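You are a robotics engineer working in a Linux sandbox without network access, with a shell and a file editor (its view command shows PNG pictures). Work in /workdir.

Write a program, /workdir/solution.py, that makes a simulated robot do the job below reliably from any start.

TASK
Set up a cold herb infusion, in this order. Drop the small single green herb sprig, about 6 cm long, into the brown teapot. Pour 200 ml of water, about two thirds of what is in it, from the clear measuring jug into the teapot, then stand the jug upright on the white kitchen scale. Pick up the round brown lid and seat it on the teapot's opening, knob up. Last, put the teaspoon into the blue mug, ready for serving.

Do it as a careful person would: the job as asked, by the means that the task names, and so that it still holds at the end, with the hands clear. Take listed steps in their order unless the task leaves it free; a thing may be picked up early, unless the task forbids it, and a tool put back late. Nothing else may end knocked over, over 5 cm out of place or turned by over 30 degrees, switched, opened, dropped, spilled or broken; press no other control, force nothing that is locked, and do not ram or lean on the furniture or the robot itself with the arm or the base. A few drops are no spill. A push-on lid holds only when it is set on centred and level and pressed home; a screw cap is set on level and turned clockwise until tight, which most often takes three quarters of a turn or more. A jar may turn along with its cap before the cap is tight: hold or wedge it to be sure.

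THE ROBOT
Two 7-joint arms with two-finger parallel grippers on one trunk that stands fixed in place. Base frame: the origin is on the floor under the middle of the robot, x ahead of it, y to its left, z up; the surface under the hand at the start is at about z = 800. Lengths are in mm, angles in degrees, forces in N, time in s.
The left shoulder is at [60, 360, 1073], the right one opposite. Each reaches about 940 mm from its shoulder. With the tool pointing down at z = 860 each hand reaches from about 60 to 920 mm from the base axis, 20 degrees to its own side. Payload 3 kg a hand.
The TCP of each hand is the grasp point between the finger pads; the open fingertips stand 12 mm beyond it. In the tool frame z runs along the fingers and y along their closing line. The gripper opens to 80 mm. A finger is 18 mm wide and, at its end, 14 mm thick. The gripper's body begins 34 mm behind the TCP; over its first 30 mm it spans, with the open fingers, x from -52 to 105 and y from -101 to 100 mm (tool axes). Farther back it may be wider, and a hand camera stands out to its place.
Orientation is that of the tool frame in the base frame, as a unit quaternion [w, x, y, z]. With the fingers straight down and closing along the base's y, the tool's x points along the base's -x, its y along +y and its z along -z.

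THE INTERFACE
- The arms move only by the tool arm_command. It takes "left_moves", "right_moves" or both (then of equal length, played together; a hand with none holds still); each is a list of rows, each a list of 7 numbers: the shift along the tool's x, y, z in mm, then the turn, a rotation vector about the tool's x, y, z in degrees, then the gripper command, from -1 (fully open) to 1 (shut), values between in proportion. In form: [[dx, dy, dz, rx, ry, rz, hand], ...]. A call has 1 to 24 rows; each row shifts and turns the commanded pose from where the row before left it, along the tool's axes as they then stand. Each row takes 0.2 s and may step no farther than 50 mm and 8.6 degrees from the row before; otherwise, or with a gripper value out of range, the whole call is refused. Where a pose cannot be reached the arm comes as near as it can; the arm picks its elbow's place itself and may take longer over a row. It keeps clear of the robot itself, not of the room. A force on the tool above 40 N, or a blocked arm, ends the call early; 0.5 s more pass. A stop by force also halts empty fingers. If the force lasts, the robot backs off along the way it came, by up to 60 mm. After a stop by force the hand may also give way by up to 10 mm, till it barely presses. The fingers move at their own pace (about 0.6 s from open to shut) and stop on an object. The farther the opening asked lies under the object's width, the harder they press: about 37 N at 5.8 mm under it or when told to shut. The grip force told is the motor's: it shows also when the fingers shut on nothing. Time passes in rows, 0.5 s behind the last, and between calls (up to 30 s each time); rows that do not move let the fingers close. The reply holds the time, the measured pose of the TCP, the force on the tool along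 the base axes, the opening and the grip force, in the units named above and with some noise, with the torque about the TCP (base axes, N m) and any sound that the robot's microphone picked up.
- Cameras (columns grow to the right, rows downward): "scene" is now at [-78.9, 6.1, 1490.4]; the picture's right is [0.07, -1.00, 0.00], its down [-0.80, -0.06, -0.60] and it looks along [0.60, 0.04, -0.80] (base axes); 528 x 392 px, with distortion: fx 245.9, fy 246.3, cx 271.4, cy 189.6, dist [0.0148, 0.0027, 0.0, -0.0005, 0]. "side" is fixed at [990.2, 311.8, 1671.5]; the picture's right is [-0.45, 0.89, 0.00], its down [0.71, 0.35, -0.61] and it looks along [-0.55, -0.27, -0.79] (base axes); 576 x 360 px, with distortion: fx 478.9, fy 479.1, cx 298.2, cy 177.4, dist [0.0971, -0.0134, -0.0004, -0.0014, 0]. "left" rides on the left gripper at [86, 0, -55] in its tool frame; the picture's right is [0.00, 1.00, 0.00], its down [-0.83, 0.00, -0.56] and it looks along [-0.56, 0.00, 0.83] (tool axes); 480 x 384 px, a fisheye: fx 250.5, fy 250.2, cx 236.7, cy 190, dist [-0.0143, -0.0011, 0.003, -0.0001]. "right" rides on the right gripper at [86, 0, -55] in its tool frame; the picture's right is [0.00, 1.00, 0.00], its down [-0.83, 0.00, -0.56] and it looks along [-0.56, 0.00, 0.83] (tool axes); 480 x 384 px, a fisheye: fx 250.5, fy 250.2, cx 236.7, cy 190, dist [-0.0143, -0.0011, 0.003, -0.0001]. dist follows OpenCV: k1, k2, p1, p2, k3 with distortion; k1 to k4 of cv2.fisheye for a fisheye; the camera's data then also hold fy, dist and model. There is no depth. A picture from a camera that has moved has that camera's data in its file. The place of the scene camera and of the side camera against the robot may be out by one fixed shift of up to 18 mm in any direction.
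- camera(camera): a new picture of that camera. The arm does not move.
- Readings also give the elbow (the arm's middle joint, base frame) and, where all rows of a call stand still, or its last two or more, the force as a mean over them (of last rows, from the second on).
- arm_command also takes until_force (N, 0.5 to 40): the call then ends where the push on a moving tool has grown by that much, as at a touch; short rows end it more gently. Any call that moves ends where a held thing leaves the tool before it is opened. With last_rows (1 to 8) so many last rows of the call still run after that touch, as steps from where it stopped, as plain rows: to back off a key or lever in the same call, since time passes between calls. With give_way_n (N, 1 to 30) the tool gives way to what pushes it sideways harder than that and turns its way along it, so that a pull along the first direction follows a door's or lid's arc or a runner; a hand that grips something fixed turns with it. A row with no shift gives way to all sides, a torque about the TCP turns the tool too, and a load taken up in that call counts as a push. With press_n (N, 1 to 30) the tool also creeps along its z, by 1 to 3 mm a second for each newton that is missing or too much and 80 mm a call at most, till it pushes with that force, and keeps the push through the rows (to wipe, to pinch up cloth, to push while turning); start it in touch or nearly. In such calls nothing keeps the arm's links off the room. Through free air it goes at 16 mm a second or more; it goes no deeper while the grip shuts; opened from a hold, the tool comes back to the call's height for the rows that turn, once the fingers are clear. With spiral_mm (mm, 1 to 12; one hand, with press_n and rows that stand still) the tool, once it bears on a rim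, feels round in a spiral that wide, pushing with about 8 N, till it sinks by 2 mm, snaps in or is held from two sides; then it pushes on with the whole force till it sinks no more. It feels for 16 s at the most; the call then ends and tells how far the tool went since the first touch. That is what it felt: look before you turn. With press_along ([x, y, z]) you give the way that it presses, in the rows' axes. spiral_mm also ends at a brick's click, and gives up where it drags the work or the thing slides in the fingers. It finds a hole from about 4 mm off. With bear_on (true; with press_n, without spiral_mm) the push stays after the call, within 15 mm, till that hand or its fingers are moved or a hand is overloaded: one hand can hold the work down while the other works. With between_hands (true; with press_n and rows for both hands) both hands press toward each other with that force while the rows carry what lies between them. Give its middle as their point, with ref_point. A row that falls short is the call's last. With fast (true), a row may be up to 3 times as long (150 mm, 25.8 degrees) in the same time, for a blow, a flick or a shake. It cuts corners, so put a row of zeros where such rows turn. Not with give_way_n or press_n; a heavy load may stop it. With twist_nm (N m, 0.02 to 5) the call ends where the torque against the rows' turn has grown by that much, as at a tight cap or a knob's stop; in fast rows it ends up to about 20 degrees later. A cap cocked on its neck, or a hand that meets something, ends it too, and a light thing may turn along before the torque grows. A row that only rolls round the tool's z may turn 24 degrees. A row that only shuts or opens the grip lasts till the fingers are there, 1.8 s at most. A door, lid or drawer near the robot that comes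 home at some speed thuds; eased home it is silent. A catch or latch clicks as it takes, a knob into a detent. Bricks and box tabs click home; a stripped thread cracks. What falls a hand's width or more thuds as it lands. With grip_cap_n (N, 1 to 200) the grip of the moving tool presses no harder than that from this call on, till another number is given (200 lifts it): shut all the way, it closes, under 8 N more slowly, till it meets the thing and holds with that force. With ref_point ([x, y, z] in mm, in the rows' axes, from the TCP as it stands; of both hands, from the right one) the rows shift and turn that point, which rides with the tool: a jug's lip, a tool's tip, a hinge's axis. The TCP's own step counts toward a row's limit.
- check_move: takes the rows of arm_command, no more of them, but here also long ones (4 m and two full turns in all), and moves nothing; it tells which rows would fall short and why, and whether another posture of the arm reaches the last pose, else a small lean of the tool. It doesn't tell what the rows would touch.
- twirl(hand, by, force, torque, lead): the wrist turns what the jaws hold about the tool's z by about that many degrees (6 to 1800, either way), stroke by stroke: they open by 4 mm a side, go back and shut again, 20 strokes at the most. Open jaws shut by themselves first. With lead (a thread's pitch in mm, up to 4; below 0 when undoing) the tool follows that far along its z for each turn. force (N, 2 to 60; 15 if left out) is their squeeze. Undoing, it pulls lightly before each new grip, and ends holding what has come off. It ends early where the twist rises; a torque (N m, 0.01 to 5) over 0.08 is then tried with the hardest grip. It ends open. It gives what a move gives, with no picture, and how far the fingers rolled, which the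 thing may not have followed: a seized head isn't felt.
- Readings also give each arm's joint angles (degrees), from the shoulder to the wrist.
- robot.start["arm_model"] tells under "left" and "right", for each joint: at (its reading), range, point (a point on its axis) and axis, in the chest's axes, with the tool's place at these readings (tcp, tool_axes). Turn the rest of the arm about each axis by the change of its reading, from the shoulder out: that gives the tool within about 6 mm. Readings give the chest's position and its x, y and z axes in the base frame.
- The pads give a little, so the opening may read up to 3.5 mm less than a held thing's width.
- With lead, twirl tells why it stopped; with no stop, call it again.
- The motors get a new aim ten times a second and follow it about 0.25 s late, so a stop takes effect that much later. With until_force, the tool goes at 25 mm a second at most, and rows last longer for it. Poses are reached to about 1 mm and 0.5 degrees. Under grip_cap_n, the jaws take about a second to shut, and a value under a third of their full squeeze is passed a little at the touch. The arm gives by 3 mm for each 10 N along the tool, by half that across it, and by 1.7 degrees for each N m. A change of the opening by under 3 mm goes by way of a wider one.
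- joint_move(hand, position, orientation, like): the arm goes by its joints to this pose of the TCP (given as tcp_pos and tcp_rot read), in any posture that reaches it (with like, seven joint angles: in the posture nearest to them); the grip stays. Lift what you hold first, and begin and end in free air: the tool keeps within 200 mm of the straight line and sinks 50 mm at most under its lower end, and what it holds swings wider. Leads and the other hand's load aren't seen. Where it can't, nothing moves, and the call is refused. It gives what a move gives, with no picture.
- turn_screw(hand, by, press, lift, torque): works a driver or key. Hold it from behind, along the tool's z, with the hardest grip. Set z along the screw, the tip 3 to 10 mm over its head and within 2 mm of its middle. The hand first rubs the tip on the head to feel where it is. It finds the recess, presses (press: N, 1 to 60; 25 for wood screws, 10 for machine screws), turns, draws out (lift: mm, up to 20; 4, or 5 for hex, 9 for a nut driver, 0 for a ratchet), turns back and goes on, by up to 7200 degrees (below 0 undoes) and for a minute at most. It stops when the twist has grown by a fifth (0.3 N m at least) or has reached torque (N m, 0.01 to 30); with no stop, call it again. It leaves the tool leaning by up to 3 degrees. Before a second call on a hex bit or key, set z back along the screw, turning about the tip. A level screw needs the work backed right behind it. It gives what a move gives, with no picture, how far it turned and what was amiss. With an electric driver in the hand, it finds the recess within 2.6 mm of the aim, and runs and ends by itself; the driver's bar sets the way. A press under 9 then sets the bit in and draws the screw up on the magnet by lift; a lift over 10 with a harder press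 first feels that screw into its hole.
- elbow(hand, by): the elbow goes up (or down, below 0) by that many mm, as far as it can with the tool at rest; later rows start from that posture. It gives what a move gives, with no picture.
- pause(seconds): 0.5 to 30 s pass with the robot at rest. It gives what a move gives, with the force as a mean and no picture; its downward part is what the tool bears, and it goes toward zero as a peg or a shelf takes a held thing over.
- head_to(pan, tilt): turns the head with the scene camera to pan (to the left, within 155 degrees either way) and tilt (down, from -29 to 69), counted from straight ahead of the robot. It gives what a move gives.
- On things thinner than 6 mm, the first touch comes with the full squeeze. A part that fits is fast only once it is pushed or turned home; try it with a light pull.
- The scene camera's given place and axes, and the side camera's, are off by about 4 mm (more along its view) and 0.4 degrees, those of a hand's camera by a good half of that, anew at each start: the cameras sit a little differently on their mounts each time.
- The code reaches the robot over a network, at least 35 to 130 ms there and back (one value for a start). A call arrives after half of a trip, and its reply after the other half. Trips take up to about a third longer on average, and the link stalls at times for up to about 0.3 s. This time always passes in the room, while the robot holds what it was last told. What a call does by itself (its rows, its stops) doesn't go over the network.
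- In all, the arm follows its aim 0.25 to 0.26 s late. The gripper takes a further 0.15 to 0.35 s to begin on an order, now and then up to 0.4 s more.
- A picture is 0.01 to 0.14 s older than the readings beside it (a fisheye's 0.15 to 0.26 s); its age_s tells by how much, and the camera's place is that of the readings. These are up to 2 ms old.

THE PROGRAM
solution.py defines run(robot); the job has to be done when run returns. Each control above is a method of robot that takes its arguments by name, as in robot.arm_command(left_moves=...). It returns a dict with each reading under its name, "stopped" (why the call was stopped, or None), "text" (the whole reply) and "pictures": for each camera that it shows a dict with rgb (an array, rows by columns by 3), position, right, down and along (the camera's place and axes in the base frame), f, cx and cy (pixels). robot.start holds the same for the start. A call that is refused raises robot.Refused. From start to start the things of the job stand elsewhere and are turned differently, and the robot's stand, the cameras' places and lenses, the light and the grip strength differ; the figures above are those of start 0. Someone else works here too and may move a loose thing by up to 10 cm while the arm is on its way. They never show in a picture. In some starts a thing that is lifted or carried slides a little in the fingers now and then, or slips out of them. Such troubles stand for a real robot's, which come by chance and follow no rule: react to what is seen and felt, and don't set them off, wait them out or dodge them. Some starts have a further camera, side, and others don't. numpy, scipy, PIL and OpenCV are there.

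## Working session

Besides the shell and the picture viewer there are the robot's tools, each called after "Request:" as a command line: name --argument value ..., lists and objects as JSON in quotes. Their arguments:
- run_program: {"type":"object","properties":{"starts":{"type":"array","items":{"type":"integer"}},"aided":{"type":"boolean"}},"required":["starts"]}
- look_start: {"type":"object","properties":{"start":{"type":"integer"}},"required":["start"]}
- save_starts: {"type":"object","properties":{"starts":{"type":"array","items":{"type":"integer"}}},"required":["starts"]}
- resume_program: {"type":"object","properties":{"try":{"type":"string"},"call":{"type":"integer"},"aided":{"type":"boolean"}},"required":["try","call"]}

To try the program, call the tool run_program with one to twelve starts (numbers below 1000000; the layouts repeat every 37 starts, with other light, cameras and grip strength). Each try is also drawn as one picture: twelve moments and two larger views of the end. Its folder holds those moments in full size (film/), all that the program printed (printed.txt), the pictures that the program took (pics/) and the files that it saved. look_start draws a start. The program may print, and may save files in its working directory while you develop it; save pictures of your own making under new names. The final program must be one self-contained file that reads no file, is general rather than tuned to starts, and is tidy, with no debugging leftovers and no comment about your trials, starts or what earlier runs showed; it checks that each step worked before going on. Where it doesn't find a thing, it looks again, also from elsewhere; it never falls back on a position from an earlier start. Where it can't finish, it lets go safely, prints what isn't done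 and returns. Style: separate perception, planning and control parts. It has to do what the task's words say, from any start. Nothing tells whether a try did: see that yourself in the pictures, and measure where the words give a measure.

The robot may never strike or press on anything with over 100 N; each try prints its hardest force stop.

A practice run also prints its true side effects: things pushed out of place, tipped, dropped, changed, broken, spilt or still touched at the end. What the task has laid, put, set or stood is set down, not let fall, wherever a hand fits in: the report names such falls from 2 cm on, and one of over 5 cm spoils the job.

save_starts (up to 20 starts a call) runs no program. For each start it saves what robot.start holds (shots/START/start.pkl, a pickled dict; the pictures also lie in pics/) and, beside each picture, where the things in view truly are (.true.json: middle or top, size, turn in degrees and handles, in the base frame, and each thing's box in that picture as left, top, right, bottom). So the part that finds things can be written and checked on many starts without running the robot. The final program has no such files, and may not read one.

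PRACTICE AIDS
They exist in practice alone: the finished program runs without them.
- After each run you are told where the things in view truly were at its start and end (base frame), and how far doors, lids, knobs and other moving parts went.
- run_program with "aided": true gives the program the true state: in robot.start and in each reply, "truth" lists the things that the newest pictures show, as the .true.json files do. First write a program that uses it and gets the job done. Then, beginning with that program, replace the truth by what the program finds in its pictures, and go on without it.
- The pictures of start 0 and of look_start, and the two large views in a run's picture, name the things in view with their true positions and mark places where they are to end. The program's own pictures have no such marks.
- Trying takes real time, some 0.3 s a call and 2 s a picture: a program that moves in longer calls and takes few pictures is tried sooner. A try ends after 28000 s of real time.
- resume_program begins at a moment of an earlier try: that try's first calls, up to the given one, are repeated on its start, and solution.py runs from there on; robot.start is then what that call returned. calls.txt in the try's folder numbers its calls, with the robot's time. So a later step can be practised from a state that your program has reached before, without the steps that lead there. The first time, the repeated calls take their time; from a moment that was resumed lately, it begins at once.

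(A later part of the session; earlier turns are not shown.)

```bash
cd /workdir/dev; sed -n 330,560p src/b_perception.py
```

```text
        points = area_grid(area_around(Thing(*middle), 70), 1.0, floor + 6)
        green, places = top_view(pictures, "green", points), points[..., :2]
        for _ in range(3):
            inner = green * (np.linalg.norm(places - middle, axis=-1) < 40)
            middle = np.average(places, (0, 1), inner + 1e-9)
        spread, directions = np.linalg.eigh(np.cov(places.reshape(-1, 2).T, aweights=inner.ravel() + 1e-9))
        if 150 < inner.sum() < 1400 and green.sum() < 1.3 * inner.sum() and spread[0] < 11 ** 2:
            return Thing(*middle, np.degrees(np.arctan2(directions[1, 1], directions[0, 1])), floor)
    return None


def locate(name, pictures, near=None):
    """Where a thing stands on the table, or None. With near, only that neighbourhood and height is searched."""
    area, floor = (area_around(near, 125), near.z) if near else (WORK_AREA, TABLE_Z)
    if name == "sprig":
        return find_sprig(pictures, area, floor)
    thing, support = Matcher(MODELS[name], pictures, floor).find(area, near)
    if name in OTHER_LOOKS:
        model, lead = OTHER_LOOKS[name]
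        other, its_support = Matcher(model, pictures, floor).find(area, near)
        if its_support > support + lead:
            thing, support = other, its_support
    expected = near and thing and thing.distance_to(near) < 12
    return thing if support >= MODELS[name].least_support * (0.75 if expected else 1) else None


def is_over(scale, thing):
    along, across, _ = (thing.point((0, 0, 0)) - scale.point((0, 0, 0))) @ turn(Z, scale.yaw)
    return abs(along) < SCALE_ALONG[1] and abs(across) < SCALE_ACROSS[1]


def locate_all(pictures, known):
    """The known things, and all others that show on the table or on the scale."""
    things = {name: known.get(name) or locate(name, pictures) for name in BULK}
    for name in things.keys() - {"scale", *known}:
        if things[name] and things["scale"] and is_over(things["scale"], things[name]):
            things[name] = locate(name, pictures, things[name]._replace(z=TABLE_Z + SCALE_HEIGHT))
    return {name: thing for name, thing in things.items() if thing}


# ---- Everything else on the table ----------------------------------------------------

def silhouettes(picture, things):
    mask = np.zeros(picture.colours[0].shape, np.uint8)
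    for name, thing in things.items():
        for along, across, radius, height, *_ in BULK[name]:
            circle = (radius + 8) * heading(np.arange(0, 360, 30)) + (along, across, 0)
            corners = picture.project(thing.point(np.vstack([circle, circle + (height + 5) * Z])))
            cv2.fillConvexPoly(mask, cv2.convexHull(np.int32(corners)), 1)
    return mask > 0


class StereoPair:
    """The surfaces that two pictures from places side by side show, apart from the known things. Both are
    redrawn as if taken straight down, with their rows along the line between the two places."""

    FOCAL, SIZE, CENTRE = 240.0, 760, np.array([260, 380])

    def __init__(self, first, second, things):
        self.origin = first.position
        line = second.position - first.position
        base = np.linalg.norm(line)
        across = np.cross(line, Z) / np.linalg.norm(np.cross(line, Z))
        self.axes = np.float32([line / base, across, np.cross(line / base, across)])
        rows, columns = np.indices((self.SIZE, self.SIZE), np.int16)
        rays = np.broadcast_arrays(columns - self.CENTRE[0], rows - self.CENTRE[1], self.FOCAL)
        rays = np.stack(rays, -1, dtype=np.float32) @ self.axes
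        images, usable = zip(*(self.redraw(picture, rays, things) for picture in (first, second)))
        shift = self.match(images)
        shift[(shift < 4) | ~usable[0] | ~usable[1][rows, np.clip(columns - np.int16(shift), 0, columns)]] = np.nan
        # Most of what is seen is the table, which shows up any error in the two places.
        error = shift - base * rays[..., 2] / (TABLE_Z - self.origin[2])
        shift -= np.median(np.append(error[np.abs(error) < 3], 0))
        self.depth = np.float32(self.FOCAL * base / shift)
        self.points = (self.origin + rays * self.depth[..., None] / self.FOCAL)[np.isfinite(shift)]

    @staticmethod
    def redraw(picture, rays, things):
        layers = np.dstack([*picture.colours, np.float32(silhouettes(picture, things))])
        colours = picture.sample(layers, picture.position + rays)
        usable = ndimage.binary_erosion(np.isfinite(colours[..., 0]) & (colours[..., 3] == 0), iterations=3)
        levels = np.nan_to_num(colours[..., :3]) * np.float32([60, 120, 120]) + np.float32([170, 128, 100])
        return np.uint8(np.clip(levels, 0, 255)), usable

    def match(self, images, strip=152, overlap=20):
        """Each pixel's shift between the two images, found in overlapping strips to save memory."""
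        matcher = cv2.StereoSGBM_create(0, 96, 5, P1=600, P2=2400, disp12MaxDiff=1, uniquenessRatio=12,
                                        speckleWindowSize=60, speckleRange=1, mode=cv2.STEREO_SGBM_MODE_HH)
        parts = []
        for top in range(0, self.SIZE, strip):
            above = min(top, overlap)
            shifts = matcher.compute(*(image[top - above:top + strip + overlap] for image in images))
            parts.append(shifts[above:above + strip])
        return np.float32(np.vstack(parts)) / 16

    def depth_behind(self, points):
        """How far behind each point this pair sees a surface; NaN where it sees none."""
        seen = (points - self.origin) @ self.axes.T
        pixels = np.rint(seen[:, :2] * self.FOCAL / seen[:, 2:] + self.CENTRE).astype(int)
        column, row = np.clip(pixels, 0, self.SIZE - 1).T
        return self.depth[row, column] - seen[:, 2]


def column_distances(solid):
    """Each cell's distance, in cells, from the nearest of solid columns that rise from the lowest layer."""
    squares = np.full(solid.shape, 100.0 ** 2, np.float32)
    for layer in np.flatnonzero(solid.any(axis=(0, 1))):
        beside = np.float32(ndimage.distance_transform_edt(~solid[..., layer]))
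        above = np.arange(solid.shape[2] - layer, dtype=np.float32)
        np.minimum(squares[..., layer:], beside[..., None] ** 2 + above ** 2, out=squares[..., layer:])
    return np.sqrt(squares)


class Clutter:
    """Everything on the table that is not one of the known things, as solid columns up to the highest
    surface seen. A surface is dropped if other pairs see through it and none confirms it. Flat things
    only show in that the table is not bare wood there."""

    AREA, CELL, LOWEST, HIGHEST = (260.0, 1000.0, -680.0, 680.0), 5.0, 24.0, 290.0

    def __init__(self, pictures, things):
        pairs = [StereoPair(first, second, things) for first, second in zip(pictures[::2], pictures[1::2])]
        points = np.vstack([pair.points for pair in pairs])
        low, high = (*self.AREA[::2], TABLE_Z - 10), (*self.AREA[1::2], TABLE_Z + self.HIGHEST)
        points = points[((points > low) & (points < high)).all(1)]
        self.table_edge = np.percentile(points[points[:, 2] < TABLE_Z + 10, 0], 2)
        points = points[points[:, 2] > TABLE_Z + self.LOWEST]
        behind = np.array([pair.depth_behind(points) for pair in pairs])
        points = points[((np.abs(behind) < 20).sum(0) > 1) | ~(behind > 20).any(0)]
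        counts = np.zeros(self.cells(high + 150 * Z) + 1, np.float32)
        np.add.at(counts, tuple(self.cells(points).T), 1)
        surface = (counts > 0) & (ndimage.uniform_filter(counts, 3) * 27 > 15.5)
        solid = np.logical_or.accumulate(surface[..., ::-1], axis=2)[..., ::-1]
        footprint, square = solid[..., 0], np.ones((3, 3))      # lone patches too thin to stand are mismatches
        solid[~ndimage.binary_propagation(ndimage.binary_erosion(footprint, square), square, footprint)] = False
        self.field = (column_distances(solid) - 0.5) * self.CELL
        covered = top_view(pictures, "wood", area_grid(self.AREA, self.CELL, TABLE_Z)) < 0.5
        self.bare = ndimage.distance_transform_edt(~ndimage.binary_opening(covered, np.ones((4, 4)))) * self.CELL

    def cells(self, points):
        return np.rint((points - (*self.AREA[::2], TABLE_Z)) / self.CELL).astype(int)

    def bare_radius(self, spots):
        """How far the table is bare around each spot."""
        return self.bare[tuple(self.cells(spots)[:, :2].T)]

    def distance(self, points):
        cells = self.cells(points)
        inside = np.clip(cells, 0, np.array(self.field.shape) - 1)
        beyond = np.linalg.norm(np.float32(cells - inside), axis=-1) * self.CELL
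        return np.hypot(self.field[inside[..., 0], inside[..., 1], inside[..., 2]], beyond)


# ---- Things in the hand --------------------------------------------------------------

def held_fit(outlines, picture, hold, slips, blur, full):
    """How well the picture supports that the hand has the thing at each slip (n, 3) from the given hold."""
    axes = tool_axes(picture.pose) @ hold.axes.T
    places = picture.pose[:3] - (hold.place + slips) @ axes.T
    return outline_fit(outlines, [picture], places, np.tile(axes, (len(slips), 1, 1)), blur, full)


def lid_slip(picture, hold):
    """How far from the given hold the hand really has the lid; zero if the picture does not show it."""
    def fit(slips, blur=1.5, full=1.0):
        return held_fit(MODELS["lid"].sharp, picture, hold, slips, blur, full)

    slips = grid_points(range(-9, 10, 3), range(-6, 7, 3), range(-6, 7, 3))
    best = slips[np.argmax(fit(slips, 3.5, 0.5) - np.linalg.norm(slips, axis=1) / 1000)]
    best = climb(fit, best, (1.5, 1.5, 1.5), 10)[0]
    return best if fit(best[None], 2.0, 0.35)[0] > 0.5 else np.zeros(3)


# ---- Results -------------------------------------------------------------------------

def mouth_points(pot):
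    points = area_grid(area_around(pot, POT_MOUTH), 1.0, TABLE_Z + POT_HEIGHT)
    return points[np.hypot(points[..., 0] - pot.x, points[..., 1] - pot.y) < POT_MOUTH - 3][None]


def sprig_is_in(picture, pot):
    """In the dark of the brown teapot only the sprig is green."""
    smooth = cv2.GaussianBlur(np.float32(picture.data["rgb"]), (0, 0), 3) + 1
    red, green, blue = picture.sample(smooth, mouth_points(pot))[0].T
    return np.mean(green ** 2 > 1.7 * red * blue) > 0.01


def mouth_is_shut(picture, pot):
    """The mouth shows as brown glaze, with nothing of the dark inside."""
    light, glaze = (picture.sample(image, mouth_points(pot)) for image in (picture.colours[0], picture.shade("glaze")))
    return np.mean(light < -1.9) < 0.02 and np.mean(glaze > 0.2) > 0.7


def spoon_is_in(picture, mug):
    """The end of the handle shows beyond the mug's rim."""
    handle = tube("steel", [(45, 0, 4), (66, 0, 4.3)], 10)
    leans, azimuths = grid_points((24, 28, 32), np.arange(0, 360, 2), (0,))[:, :2].T
    axes = Rotation.from_euler("yz", np.column_stack([leans - 90, azimuths]), degrees=True).as_matrix()
    middles = mug.point((0, 0, 66)) + 12.5 * heading(azimuths)
    free_handle = np.abs(wrap(azimuths - mug.yaw)) > 18
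    return outline_fit([handle], [picture], middles, axes, 1.2, 0.35)[free_handle].max() > 0.52


DIGIT_PITCH, DIGIT_WIDTH, DIGIT_HEIGHT, DISPLAY_STEP = 11.0, 9.8, 14.0, 0.5


def digit_template(digit):
    font = cv2.FONT_HERSHEY_COMPLEX if digit in (1, 3) else cv2.FONT_HERSHEY_SIMPLEX    # the nearer shape
    sheet = cv2.putText(np.zeros((200, 200), np.uint8), str(digit), (30, 160), font, 5, 255, 20)
    left, top, width, height = cv2.boundingRect(sheet)
    size = (round(DIGIT_WIDTH / DISPLAY_STEP), round(DIGIT_HEIGHT / DISPLAY_STEP))
    glyph = cv2.resize(np.float32(sheet[top:top + height, left:left + width]), size, interpolation=cv2.INTER_AREA)
    return cv2.GaussianBlur(np.pad(glyph, ((4, 4), (1, 1))), (0, 0), 1.5)


def read_scale(picture, scale):
    """The three-figure weight on the display in grams, or None."""
    along, across = np.meshgrid(np.arange(-66, -100, -DISPLAY_STEP), np.arange(35, -20, -DISPLAY_STEP), indexing="ij")
    display = scale.point(np.dstack([along, across, np.full_like(along, SCALE_HEIGHT)]))
    ink = np.nan_to_num(-picture.sample(np.float32(picture.data["rgb"]).mean(2), display))
    matches = np.array([cv2.matchTemplate(ink, digit_template(digit), cv2.TM_CCOEFF_NORMED) for digit in range(10)])
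    matches = ndimage.maximum_filter(matches, (1, 1, 3))
    pitch = round(DIGIT_PITCH / DISPLAY_STEP)
    places = np.array([matches[..., k * pitch:matches.shape[2] - (2 - k) * pitch] for k in range(3)])
    fits = places.max(1).min(0)
    row, column = np.unravel_index(np.argmax(places.max(1).sum(0)), fits.shape)
    return int(places[:, :, row, column].argmax(1) @ (100, 10, 1)) if fits[row, column] > 0.68 else None
```

```bash
cd /workdir/dev; sed -n 1,400p src/d_control.py
```

```text
# ======================================================================================
# Control
# ======================================================================================

# Places of the TCP for looking at the whole table: x, y to the arm's own side, and the tool's lean.
SURVEY_Z, STEREO_BASE = TABLE_Z + 360, 60.0
SURVEYS = (((490, 290, 16), (680, 170, 0)), ((470, 130, 16), (660, 340, 8)))
HOME, PARKING = (500, 420, 16), (430, 640, 16)
ATTEMPTS = 8
GRIP_WIDTHS = {"sprig": (2, 50), "jug": (2, 7), "handle": (7, 14), "lid": (15, 23), "spoon": (1.2, 33)}
EMPTY_WIDTH = 0.8


class Setback(Exception):
    """A step did not go as planned, and may be tried again."""


class GiveUp(Exception):
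    """The job cannot be finished."""


def required(plan, trouble):
    if plan is None:
        raise Setback(trouble)
    return plan


# What a hand holds, the pose that puts it back, the width with which it was taken up and the opening that frees it.
Load = namedtuple("Load", "name rest width opening")


def play(paths, **options):
    """Sends each arm's poses as rows that run together. Returns why the robot stopped early, or None."""
    arms = list(paths)
    paths = [np.vstack([arm.anchor, paths[arm]]) for arm in arms]
    for first in range(0, len(paths[0]) - 1, 24):
        parts = {arm: path[first:first + 25] for arm, path in zip(arms, paths)}
        moves = {arm.side + "_moves": arm.rows(part) for arm, part in parts.items()}
        reading = arms[0].robot.arm_command(**moves, **options)
        stopped = reading["stopped"]
        for arm, part in parts.items():
            arm.reading, arm.aim = reading, part[len(part) // 2]
            arm.highest = max(arm.highest, part[:, 2].max())
            stopped = stopped or arm.falls_short(part[-1])
        if stopped:
            for arm in arms:
                arm.aim = arm.anchor = arm.measured()
            return stopped
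    for arm, path in zip(arms, paths):
        arm.aim = arm.anchor = path[-1]
    return None


class Arm:
    """One arm with its gripper and camera. aim is the pose that it was last told to take, and anchor the
    best guess at the robot's own commanded pose, from which the next rows count."""

    def __init__(self, robot, side):
        self.robot, self.side = robot, side
        self.reading = start = robot.start
        self.chain = Chain(start["arm_model"][side], np.array(start["chest position"]), np.array(start["chest axes"]))
        self.aim = np.zeros(7)
        self.aim = self.anchor = self.measured()
        self.asked_opening = self.opening
        self.load, self.highest = None, TABLE_Z     # what the hand holds, and how high it has carried that
        self.tried = []                             # the grasps that it has set out for
        self.home = self.high_pose(*HOME)
        self.home_joints = self.chain.follow(self.joints, subdivide(np.array([[self.aim, self.home]]), 30, 10))[2][0]

    @property
    def joints(self):
        return np.array(self.reading[self.side + "_joint angles"])

    @property
    def opening(self):
        return self.reading[self.side + "_grip_width"]

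    def measured(self):
        w, x, y, z = self.reading[self.side + "_tcp_rot"]
        axes = Rotation.from_quat([x, y, z, w]).as_matrix()
        return make_pose(self.reading[self.side + "_tcp_pos"], spin_of(axes, self.aim[3]), axes)

    def high_pose(self, x, y, lean):
        return make_pose((x, y if self.side == "left" else -y, SURVEY_Z), 0, turn(Y, lean) @ DOWN)

    def rows(self, path):
        axes = tool_axes(path)
        back = axes[:-1].swapaxes(1, 2)
        shifts = (back @ np.diff(path[:, :3], axis=0)[..., None])[..., 0]
        turns = Rotation.from_matrix(back @ axes[1:]).as_rotvec(degrees=True)
        grip = np.clip(1 - self.asked_opening / 40, -1, 1)
        return np.column_stack([shifts, turns, np.full(len(shifts), grip)]).tolist()

    def play(self, poses, **options):
        stopped = play({self: poses}, **options)
        self.anchor = (self.aim + self.measured()) / 2
        return stopped

    def falls_short(self, pose):
        """Says so if the arm is not at the pose, even after a moment to catch up."""
        for _ in range(3):
            if np.linalg.norm(self.measured()[:3] - pose[:3]) < 8:
                return None
            self.reading = self.robot.pause(seconds=0.5)
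        return "it falls short of its pose"

    def path(self, keys, step, turn_step):
        return subdivide(np.array([self.anchor, *keys]), step, turn_step)

    def check_load(self):
        if self.load and self.opening < EMPTY_WIDTH:
            name, self.load = self.load.name, None
            raise Setback(f"the {name} is no longer in the hand")

    def move(self, *keys, step=40.0, turn_step=8.0, **options):
        """Goes through the key poses, and checks that it got there with what it holds."""
        stopped = self.play(self.path(keys, step, turn_step), **options)
        self.check_load()
        if stopped:
            raise Setback(f"the {self.side} arm stopped ({stopped})")

    def lower(self, pose):
        """A slow move that gives up at any touch."""
        self.move(pose, step=5, until_force=6)

    def touch(self, pose, force=4.0, step=2.0):
        """Creeps towards the pose until the hand feels a touch. Tells whether it did."""
        stopped = self.play(self.path([pose], step, 2), until_force=force)
        self.check_load()
        return stopped is not None

    def preset(self, opening):
        """Lets the fingers go to this opening during the next move."""
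        self.asked_opening = opening

    def grasp(self, name, rest=None):
        """Shuts the fingers, and checks that they hold something of the right width."""
        rest, opening = self.aim if rest is None else rest, self.asked_opening
        self.preset(0)
        self.play([self.anchor] * 3)
        width, (least, most) = self.opening, GRIP_WIDTHS[name]
        if not least <= width <= most:
            self.release(opening)
            raise Setback(f"the fingers missed the {name}: they shut to {width} mm")
        self.load, self.highest = Load(name, rest, width, opening), rest[2]

    def release(self, opening):
        self.load = None
        self.preset(opening)
        self.play([self.anchor] * 3)

    def set_down(self, rest):
        """Carries the load to where rest has it on the table, lowers it until it touches and lets go."""
        if np.hypot(*(self.aim - rest)[:2]) > 15:
            high = self.highest + 15        # it may hang lower in the fingers by now
            self.move(at_height(self.aim, high), at_height(rest, high), step=18, turn_step=5)
        self.move(at_height(rest, np.clip(self.aim[2], rest[2], rest[2] + 45)), step=18, turn_step=5)
        self.touch(rest, step=2.5)
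        self.release(self.load.opening)

    def wait(self, seconds):
        self.reading = self.robot.pause(seconds=seconds)
        self.check_load()

    def rise(self, z=TRAVEL_Z, step=25.0):
        if self.aim[2] < z:
            self.move(at_height(self.aim, z), step=step)

    def withdraw(self):
        """Up out of the way. Fingers that lie level may be in the jug's handle, so they first back out."""
        if tool_axes(self.aim)[2, 2] > -0.5:
            free = shifted(self.aim, 4 * Z)
            away = at_height(backed_off(free, WRIST_ROOM), max(free[2], TRAVEL_Z))
            self.play(self.path([free, backed_off(free, HANDLE_CLAMP.entry), away], 8, 8))
        for z, step in ((TRAVEL_Z, 15), (TRAVEL_Z + 115, 35)):
            if self.aim[2] < z:
                self.play(self.path([at_height(self.aim, z)], step, 8))
        if tool_axes(self.aim)[2, 2] > -0.5:
            self.play(self.path([self.home], 40, 8))

    def go_home(self):
        """Back to the first posture, which also clears any drift of the elbow."""
        if np.allclose(self.aim, self.home):
            return
        self.withdraw()
        self.preset(80)
        x, y, z, w = Rotation.from_matrix(tool_axes(self.home)).as_quat()
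        try:
            self.reading = self.robot.joint_move(hand=self.side, position=self.home[:3].tolist(),
                                                 orientation=[w, x, y, z], like=self.home_joints.tolist())
            self.aim = self.anchor = self.home
            if self.reading["stopped"]:
                self.aim = self.anchor = self.measured()
        except self.robot.Refused:
            self.play(self.path([self.home], 40, 8))

    def park(self):
        """Further out than home, so that the other arm has the whole table."""
        parking = self.high_pose(*PARKING)
        if not np.allclose(self.aim, parking):
            self.go_home()
            self.move(parking)

    def picture(self):
        """A picture is a little older than its readings, so the arm first comes to rest."""
        self.wait(0.5)
        return Picture(self.robot.camera(camera=self.side)["pictures"][self.side], self.measured(), self.opening)


class BothHands:
    """The two hands that have taken hold of the standing jug. They move as one."""

    def __init__(self, left, right, stance):
        self.robot = left.robot
        self.holds = {left: POUR_PINCH.as_taken(left.measured(), stance),
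                      right: HANDLE_CLAMP.as_taken(right.measured(), stance)}
        self.trail = [stance]       # the stances passed so far

    def play(self, stances, step, turn_step, **options):
        path = subdivide(np.array(stances), step, turn_step)
        paths = {arm: hold.poses(path) for arm, hold in self.holds.items()}
        stopped = play(paths, **options)
        if not stopped:
            return path[-1], None
        misses = sum(np.linalg.norm(poses[:, :3] - arm.aim[:3], axis=1) for arm, poses in paths.items())
        return path[np.argmin(misses)], stopped

    def can_follow(self, way):
        """Asks the robot whether both arms get through the stances without meeting each other."""
        path = np.vstack([np.linspace(start, end, 4)[1:] for start, end in zip(way, way[1:])])
        moves = {arm.side + "_moves": arm.rows(np.vstack([arm.anchor, hold.poses(path)]))
                 for arm, hold in self.holds.items()}
        return not any("fall short" in key for key in self.robot.check_move(**moves))

    def check_grips(self):
        """A grip that has changed gets a moment to settle."""
        for arm in self.holds:
            if abs(arm.opening - arm.load.width) > 2:
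                arm.wait(2)
            if abs(arm.opening - arm.load.width) > 2:
                raise Setback(f"the grip on the {arm.load.name} has changed")

    def move(self, stance, step=15.0, turn_step=3.0):
        reached, stopped = self.play([self.trail[-1], stance], step, turn_step)
        self.trail.append(reached)
        if stopped:
            raise Setback(f"the arms stopped with the jug ({stopped})")
        self.check_grips()

    def put_back(self):
        """Back along the way that the jug came."""
        start = self.trail[0]
        above = raised(start, min(start[2] + 15, self.trail[-1][2]))
        stopped = self.play([*self.trail[:0:-1], above], 15, 3)[1]
        if stopped:
            raise Setback(f"the arms stopped on the way back ({stopped})")
        self.play([above, start], 2, 1, until_force=12)


class Job:
    """The steps of the job, each with a check of its result."""

    def __init__(self, robot):
        self.left, self.right = self.arms = Arm(robot, "left"), Arm(robot, "right")
        self.arm = self.left    # the one at work
        self.things = {}        # where each thing stands, or stood before it was picked up
        self.clutter = None
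        self.placed = set()     # what has been let go of at its goal, and what it rests on
        self.attempt = 0        # how often the present step has failed
        self.final_tilt, self.poured = FINAL_TILT, False

    # ---- Looking ---------------------------------------------------------------------

    def survey(self, *needed):
        """Finds the things and the clutter from above; looks from elsewhere if one is missing."""
        kept = {name: thing for name, thing in self.things.items() if name in self.placed}
        pictures = []
        for spots in SURVEYS:
            for arm in self.arms:
                arm.go_home()
            for arm in self.arms:
                for (x, y, lean), further in product(spots, (0, STEREO_BASE)):
                    arm.move(arm.high_pose(x + further, y, lean))
                    pictures.append(arm.picture())
                arm.move(arm.home)
            self.things = locate_all(pictures[::2], kept)
            missing = [name for name in needed if name not in self.things]
            if not missing:
                self.clutter = Clutter(pictures, self.things)
                return
        raise GiveUp("cannot find the " + " or the ".join(missing))

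    def sight(self, name, picture):
        return required(locate(name, [picture], self.things[name]), f"the {name} is no longer where it was")

    def confirm(self, name, picture):
        """Measures a thing once more, and checks that it has stayed in its place."""
        seen = self.sight(name, picture)
        moved, slant = seen.distance_to(self.things[name]), seen.distance_to(Thing(*picture.position[:2]))
        if moved > 10 + 0.05 * slant:       # a slanting view is less exact
            raise Setback(f"the {name} is {moved:.0f} mm from where it was")
        return seen

    def spin_for(self, arm, name, lookout, near, unlike=None):
        spin = plan_spin(arm, self.obstacles(), lambda spin: [lookout(self.things[name], spin)], near, unlike)
        return required(spin, f"there is no room to look at the {name}")

    def follow(self, arm, name, lookout, **pace):
        """Goes to the lookout pose for a thing and measures it, again if it was not where expected."""
        for _ in range(4):
            before = self.things[name]
            arm.move(lookout(before), **pace)
            self.things[name] = self.sight(name, arm.picture())
            if self.things[name].distance_to(before) < 12:
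                return self.things[name]
        raise Setback(f"the {name} does not stay in one place")

    def inspect(self, arm, name, lookout, judge, near=None):
        """Judges a result at a thing from a lookout, and from a second side if the first does not show it."""
        thing, spin = self.things[name], None
        arm.preset(70)
        for _ in range(2):
            spin = self.spin_for(arm, name, lookout, arm.aim[3] if near is None else near, unlike=spin)
            arm.move(lookout(thing, spin))
            picture = arm.picture()
            seen = thing if name in self.placed else locate(name, [picture], thing)
            verdict = seen and judge(picture, seen)
            if verdict:
                return verdict
        return False

    def obstacles(self, *without):
        without = {*without, *(arm.load.name for arm in self.arms if arm.load)}
        return Obstacles({name: thing for name, thing in self.things.items() if name not in without}, self.clutter)

    def around(self, name, *without):
        """What is in the way of a grasp: not the thing itself, nor the scale if it lies on that."""
        return self.obstacles(name, *without, *(["scale"] if self.things[name].z > TABLE_Z else []))

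    def use(self, arm):
        self.arm = arm
        (self.right if arm is self.left else self.left).park()
        return arm

    # ---- Picking up and putting back -------------------------------------------------

    def pick(self, name, planner, arms):
        """Grasps a thing that lies on the table, looking again at each stage on the way to it."""
        obstacles, no_room = self.around(name), f"there is no room to grasp the {name}"
        first = required(planner(arms, obstacles, self.things[name]), no_room)
        arm = self.use(first.arm)
        arm.preset(first.opening)
        spin = plan_spin(arm, obstacles, near=first.way[0, 3],
                         path=lambda spin: [table_lookout(self.things[name], spin), *first.way[:3]])
        required(spin, f"there is no room to look at the {name}")
        planned_for = self.follow(arm, name, lambda thing: table_lookout(thing, spin))
        grasp = planner([arm], obstacles, planned_for)
        arm.tried.append((grasp or first).way[-1])
        arm.preset(required(grasp, no_room).opening)
        arm.move(*grasp.way[:2])
        arm.lower(grasp.way[2])
        thing = planned_for if grasp.hidden else self.confirm(name, arm.picture())
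        look, near, pose = shifted(grasp.way[2:], thing.point((0, 0, 0)) - planned_for.point((0, 0, 0)))
        arm.lower(near)
        if arm.touch(shifted(pose, 4 * Z), force=3, step=1) or arm.touch(pose, force=3, step=0.5):
            arm.move(shifted(arm.aim, 0.6 * Z))
        arm.grasp(name, rest=at_height(look, arm.aim[2]))
        back, pose = turn(Z, -planned_for.yaw), arm.measured()
        arm.move(near, look, step=12)
        return arm, Hold(back @ (pose[:3] - thing.point((0, 0, 0))), back @ tool_axes(pose))

    def lift(self, arm, hold):
        arm.move(*plan_lift(arm, self.obstacles(), hold), step=18)

    def is_cramped(self, name, planner, arms, clearance):
        """Whether the planner's grasp has too little room. Each failure asks for more."""
        grasp, spare = planner(arms, self.around(name), self.things[name]), 3 * self.attempt
        return not grasp or grasp.hidden or grasp.clearance < clearance + spare or grasp.margin < 4 + spare

    def set_aside(self, arm, hold, taker, grip, avoid=None):
        """Sets what the arm has lifted down in a free place, where the taker can grip it better."""
        rest = plan_rest(arm, self.obstacles(), hold, taker, grip, avoid)
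        arm.set_down(required(rest, f"there is no free place for the {arm.load.name}"))

    def recover(self):
        """Puts back what the hands hold and takes them out of the way."""
        if self.left.load and self.right.load:      # the jug needs only one of them for that
            self.right.release(self.right.load.opening)
        for arm in sorted((self.right, self.left), key=lambda arm: arm.load is not None):
            for where_it_was in (True, False):
                try:
                    if arm.load:
                        arm.set_down(arm.load.rest if where_it_was else at_height(arm.aim, arm.load.rest[2]))
                except Setback as why:
                    print(f"While putting a thing back: {why}.")
            if arm.load:
                arm.release(arm.load.opening)
            arm.go_home()
```

```bash
cd /workdir/dev; sed -n 400,735p src/d_control.py
```

```text
            arm.go_home()

    def over_pot(self, arm, low_z, beyond):
        """Carries what the hand holds to the teapot and measures its mouth. Returns the hand's spin."""
        pot = self.things["teapot"]
        arm.rise(TRAVEL_Z + 15)
        spin = plan_spin(arm, self.obstacles("teapot"), near=arm.aim[3], path=lambda spin: [
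            pot_lookout(pot, spin, beyond), *(make_pose((pot.x, pot.y, z), spin) for z in (TRAVEL_Z, low_z))])
        required(spin, "the teapot is out of reach")
        self.follow(arm, "teapot", lambda pot: pot_lookout(pot, spin, beyond), step=18)
        return spin

    # ---- The sprig -------------------------------------------------------------------

    def has_fair_grasp(self, obstacles):
        grasp = plan_sprig_grasp(self.arms, obstacles, self.things["sprig"])
        return grasp is not None and grasp.merit > FAIR_GRASP

    def rake_sprig(self, rake):
        arm, (high, above, outside, near, start, end, up) = self.use(rake.arm), rake.way
        arm.preset(RAKE_OPENING)
        arm.move(high, above)
        arm.lower(outside)
        arm.lower(near)
        if arm.touch(start, force=3, step=1):       # on a leaf: with a light push it follows the fingertips
            arm.move(at_height(arm.aim, max(start[2], arm.aim[2] - 2.5)))
        arm.touch(at_height(end, max(end[2], arm.aim[2] - 1)), force=10, step=4)
        arm.move(at_height(arm.aim, up[2]), step=15)

    def take_jug_away(self, avoid):
        self.measure_jug()
        obstacles = self.obstacles("jug")
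        spots = spots_aside(self.left, obstacles, avoid, keep_away=True)
        self.shift_jug(with_room(obstacles, [np.r_[spot, self.things["jug"].yaw, 0.0] for spot in spots]))

    def make_room_for_sprig(self):
        """If the sprig has only poor grasps, draws it into the open, or else takes away what hinders that.
        Tells whether it did either."""
        sprig = self.things["sprig"]
        if self.has_fair_grasp(self.around("sprig")):
            return False
        rake = plan_sprig_rake(self.arms, self.around("sprig"), sprig)
        if rake:
            self.rake_sprig(rake)
            return True
        for name, take_away in (("lid", self.shift_lid), ("jug", self.take_jug_away)):
            freed = self.around("sprig", name)
            if self.has_fair_grasp(freed) or plan_sprig_rake(self.arms, freed, sprig):
                take_away(avoid=sprig)
                return True
        return False

    def drop_sprig(self):
        for changes_left in (3, 2, 1, 0):
            self.survey("sprig", "teapot")
            if not (changes_left and self.make_room_for_sprig()):
                break
        arm, hold = self.pick("sprig", plan_sprig_grasp, self.arms)
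        self.lift(arm, hold)
        release_z = TABLE_Z + POT_HEIGHT - 2
        spin, pot = self.over_pot(arm, release_z, beyond=0), self.things["teapot"]
        arm.move(make_pose((pot.x, pot.y, release_z + 40), spin), step=25)
        arm.lower(make_pose((pot.x, pot.y, release_z), spin))
        arm.release(40)
        self.placed.add("sprig")
        arm.move(shifted(arm.aim, 35 * Z), step=12)
        arm.rise()

    def sprig_is_done(self):
        if self.inspect(self.arm, "teapot", pot_lookout, sprig_is_in):
            self.placed.add("sprig")
        elif "sprig" in self.placed:
            # It was let go inside the mouth, so it can only be out of sight in there unless it shows elsewhere.
            self.placed.remove("sprig")
            self.survey("teapot")
            if "sprig" not in self.things:
                self.placed.add("sprig")
        if "sprig" in self.placed:
            self.things.pop("sprig", None)
        return "sprig" in self.placed

    # ---- The water -------------------------------------------------------------------

    def measure_jug(self):
        """Looking at the jug from two opposite sides cancels the camera's error."""
        arm, jug = self.use(self.left), self.things["jug"]
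        spin = plan_spin(arm, self.obstacles(), near=-90, path=lambda spin: [
            jug_lookout(jug, spin + further) for further in (0, 60, 120, 180)])
        required(spin, "there is no room to look at the jug")
        first = self.follow(arm, "jug", lambda jug: jug_lookout(jug, spin))
        arm.move(jug_lookout(first, spin + 180))
        second = self.confirm("jug", arm.picture())
        yaw = first.yaw + wrap(second.yaw - first.yaw) / 2
        self.things["jug"] = Thing((first.x + second.x) / 2, (first.y + second.y) / 2, yaw)

    def pinch_jug(self, hold, stance):
        arm = self.left
        *way, grasp = hold.approach(stance)
        arm.preset(hold.opening)
        arm.move(*way)
        if "jug" not in self.placed:
            self.confirm("jug", arm.picture())
        arm.move(grasp, step=4, until_force=4)
        arm.grasp("jug")

    def carry_jug(self, route):
        """Takes the pinched jug along the route, up to the point over its end. If the jug sinks in the
        fingers and catches on something, the hand stops before it pushes that away."""
        lifted, *way = route.hold.poses(route.stances[1:-1])
        self.left.move(lifted, step=12)
        self.left.move(*way, step=12, turn_step=5, until_force=3)

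    def let_go_of_jug(self, route):
        """Lowers the jug onto what is under it, and draws the fingers out."""
        arm, end = self.left, route.stances[-1]
        rest = route.hold.poses(end)
        arm.move(at_height(rest, min(arm.aim[2], rest[2] + 35)), step=12)
        if not arm.touch(shifted(rest, -6 * Z), step=2):
            raise Setback("the jug met nothing to stand on")
        arm.release(route.hold.opening)
        self.things["jug"] = Thing(*end[[0, 1, 3, 2]])
        arm.move(backed_off(arm.aim, route.hold.entry), step=15)
        arm.rise(TRAVEL_Z + 40)

    def shift_jug(self, goals):
        route = required(plan_jug_shift(self.left, self.obstacles("jug"), self.things["jug"], goals),
                         "there is no room to shift the jug")
        self.pinch_jug(route.hold, route.stances[0])
        self.carry_jug(route)
        self.let_go_of_jug(route)
        self.placed.discard("jug")

    def pours_from_here(self):
        jug = self.things["jug"]
        starts = [] if "jug" in self.placed else [standing(jug._replace(yaw=wrap(jug.yaw + 180) - 180))]
        return plan_pours(self.arms, self.obstacles("jug"), starts, self.things["teapot"])

    def make_ready_to_pour(self):
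        """Shifts the jug to where both hands can take it, if need be. Returns the ways to pour from there."""
        pours = self.pours_from_here()
        if pours and pours[0].margin >= 10 and pours[0].clearance >= 8 and self.attempt < 3:
            return pours
        places = pouring_places(self.arms, self.obstacles("jug"), self.things["teapot"])
        self.shift_jug(places[min(self.attempt, len(places) // 2):])        # another place after each failure
        self.measure_jug()
        return required(self.pours_from_here() or None, "there is no way to pour from where the jug stands")

    def clamp_handle(self, stance):
        """The gap in the handle is narrow. If the fingers touch its side, they try again a little aside."""
        arm = self.right
        *way, before, grasp = HANDLE_CLAMP.approach(stance)
        arm.preset(HANDLE_CLAMP.opening)
        arm.move(*way)
        arm.lower(before)
        for aside in (0, 2, -2, 4, -4):
            shift = aside * heading(stance[3])
            arm.move(shifted(before, shift), step=8)
            if not arm.touch(shifted(grasp, shift), force=3.5):
                return arm.grasp("handle")
            arm.move(shifted(before, shift), step=8)
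        raise Setback("the fingers do not pass through the jug's handle")

    def pour(self, start, yaws):
        """Lifts the jug with both hands, tips it in stages and puts it back."""
        hands, pot = BothHands(self.left, self.right, start), self.things["teapot"]
        yaw = required(next((yaw for yaw in yaws if hands.can_follow(pouring_way(start, pot, yaw))), None),
                       "the arms cannot take the jug to the teapot together")
        try:
            hands.move(raised(start, CARRY_Z), step=12)
            hands.move(short_of_pouring(pot, yaw))
            self.confirm("teapot", self.left.picture())
            for tilt in (0, 20, 40, 52):
                hands.move(pouring(pot, yaw, tilt))
            for tilt in (62, 68, self.final_tilt):      # gently while the water runs
                hands.move(pouring(pot, yaw, tilt), turn_step=0.5)
            self.left.wait(4)
            self.poured = True
        finally:
            hands.put_back()
        self.right.release(HANDLE_CLAMP.opening)
        self.right.park()

    def stand_jug(self, start):
        arm, scale = self.left, self.things["scale"]
        route = required(plan_jug_stand(arm, self.obstacles("scale"), POUR_PINCH, start, scale),
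                         "there is no way to the scale")
        self.carry_jug(route)
        self.confirm("scale", arm.picture())
        self.let_go_of_jug(route)

    def pour_water(self):
        self.survey("jug", "teapot", "scale")
        arm = self.use(self.left)
        for name, lookout in (("scale", table_lookout), ("teapot", pot_lookout)):
            if name not in self.placed:
                spin = self.spin_for(arm, name, lookout, near=0)
                self.follow(arm, name, lambda thing: lookout(thing, spin))
        arm.move(make_pose((*self.things["jug"][:2], TRAVEL_Z + 80), arm.aim[3]))
        if "jug" not in self.placed:
            self.measure_jug()
        if self.poured:
            scale = self.things["scale"]
            self.shift_jug([on_scale(scale, scale.yaw + further) for further in (0, 60, -60, 120, -120)])
        else:
            pours = self.make_ready_to_pour()
            start = pours[0].start
            self.pinch_jug(POUR_PINCH, start)
            self.clamp_handle(start)
            self.pour(start, [pour.yaw for pour in pours])
            self.stand_jug(start)
        self.placed |= {"jug", "scale"}

    def water_is_done(self):
        """The scale tells how much is left in the jug. If that is too much, the next pour goes steeper."""
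        if not (self.poured and "jug" in self.placed):
            return False
        weight = self.inspect(self.left, "scale", display_lookout, read_scale, near=self.things["scale"].yaw)
        if not weight:
            print("The jug was felt to stand on the scale, but the display cannot be read.")
            return True
        print(f"The scale shows {weight} g: about {200 + FINAL_WEIGHT - weight} ml have left the jug.")
        if weight > FINAL_WEIGHT + WEIGHT_TOLERANCE:
            # A new pinch may hold the jug a little differently, so the tilt is made up only in part.
            self.final_tilt += min(0.5 * (weight - FINAL_WEIGHT) / GRAMS_PER_DEGREE, 1.0)
            self.poured = False
        return self.poured

    # ---- The lid ---------------------------------------------------------------------

    def shift_lid(self, avoid=None):
        arm, hold = self.pick("lid", plan_lid_shift, self.arms)
        self.lift(arm, hold)
        self.set_aside(arm, hold, arm, lid_grip, avoid)

    def seat_lid(self):
        self.survey("lid", "teapot")
        if self.is_cramped("lid", plan_lid_grasp, self.arms, clearance=3):
            self.shift_lid()
            self.survey("lid", "teapot")
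        arm, hold = self.pick("lid", plan_lid_grasp, self.arms)
        seat_z = TABLE_Z + LID_SEAT_HEIGHT + hold.place[2]
        # The same camera measures the lid in the hand and the mouth, so that its own error cancels.
        offset = (hold.place + lid_slip(arm.picture(), hold)) * (1, 1, 0) @ hold.axes
        self.lift(arm, hold)
        spin, pot = self.over_pot(arm, seat_z, beyond=52), self.things["teapot"]
        seat = make_pose(np.array([pot.x, pot.y, seat_z]) + turn(Z, spin) @ DOWN @ offset, spin)
        arm.move(shifted(seat, 30 * Z), step=25)
        if not arm.touch(shifted(seat, -8 * Z), force=6):
            raise Setback("the lid met no teapot")
        if arm.aim[2] > seat_z + 5:
            raise Setback(f"the lid stops {arm.aim[2] - seat_z:.0f} mm above its seat")
        arm.release(44)
        self.things["lid"] = pot._replace(z=TABLE_Z + LID_SEAT_HEIGHT)
        self.placed |= {"lid", "teapot"}
        arm.rise()

    def lid_is_done(self):
        if "lid" in self.placed and not self.inspect(self.arm, "teapot", pot_lookout, mouth_is_shut):
            self.placed -= {"lid", "teapot"}
        return "lid" in self.placed

    # ---- The spoon -------------------------------------------------------------------

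    def take_spoon(self, planner, arms):
        arm, hold = self.pick("spoon", planner, arms)
        hold = Hold(hold.place * (1, 0, 1), hold.axes)      # the fingers have centred it
        self.lift(arm, hold)
        return arm, hold

    def serve_spoon(self):
        self.survey("spoon", "mug")
        arm = self.left if self.things["mug"].y > 0 else self.right
        if self.is_cramped("spoon", plan_spoon_grasp, [arm], clearance=9):
            self.set_aside(*self.take_spoon(plan_spoon_shift, self.arms), arm, spoon_grip)
            self.survey("spoon", "mug")
        _, hold = self.take_spoon(plan_spoon_grasp, [arm])
        spin = self.spin_for(arm, "mug", mug_lookout, near=arm.aim[3])
        mug = self.follow(arm, "mug", lambda mug: mug_lookout(mug, spin), step=25)
        path = plan_spoon_stand(arm, self.obstacles("mug"), mug, hold)
        if path is None:
            self.set_aside(arm, hold, arm, spoon_grip)
            raise Setback("the spoon could not go into the mug as it was held")
        high, entry, low = path
        arm.move(high, entry, step=20)
        if arm.touch(low, force=2.5, step=3) and arm.aim[2] > low[2] + 10:
            raise Setback(f"the spoon stops {arm.aim[2] - low[2]:.0f} mm above the mug's floor")
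        arm.release(15)
        self.placed.add("spoon")
        del self.things["spoon"]
        arm.move(shifted(arm.aim, 70 * Z), step=8)
        arm.rise(TRAVEL_Z + 40)

    def spoon_is_done(self):
        if "spoon" in self.placed and not self.inspect(self.arm, "mug", rim_lookout, spoon_is_in):
            self.placed.remove("spoon")
        return "spoon" in self.placed

    # ---- The whole job ---------------------------------------------------------------

    def guarded(self, action):
        """The action's result, or None after a setback."""
        try:
            return action()
        except Setback as why:
            print(f"Setback: {why}.")
            self.recover()
            return None

    def accomplish(self, step, is_done):
        done = False
        for self.attempt in range(ATTEMPTS):
            if done is not None:        # if only the check was cut short, only the check is repeated
                self.guarded(step)
            done = self.guarded(is_done)
            if done:
                return
        raise GiveUp(f"{ATTEMPTS} attempts did not do it")


def run(robot):
    job = Job(robot)
    steps = [("the sprig into the teapot", job.drop_sprig, job.sprig_is_done),
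             ("200 ml of water into the teapot and the jug onto the scale", job.pour_water, job.water_is_done),
             ("the lid onto the teapot", job.seat_lid, job.lid_is_done),
             ("the teaspoon into the mug", job.serve_spoon, job.spoon_is_done)]
    try:
        while steps:
            job.accomplish(*steps[0][1:])
            steps.pop(0)
        print("All four steps are done.")
    except Exception as why:        # whatever stops the job, the hands still let go safely
        print(f"Stopping: {why}. Not done: " + "; ".join(step[0] for step in steps) + ".")
    job.recover()
```

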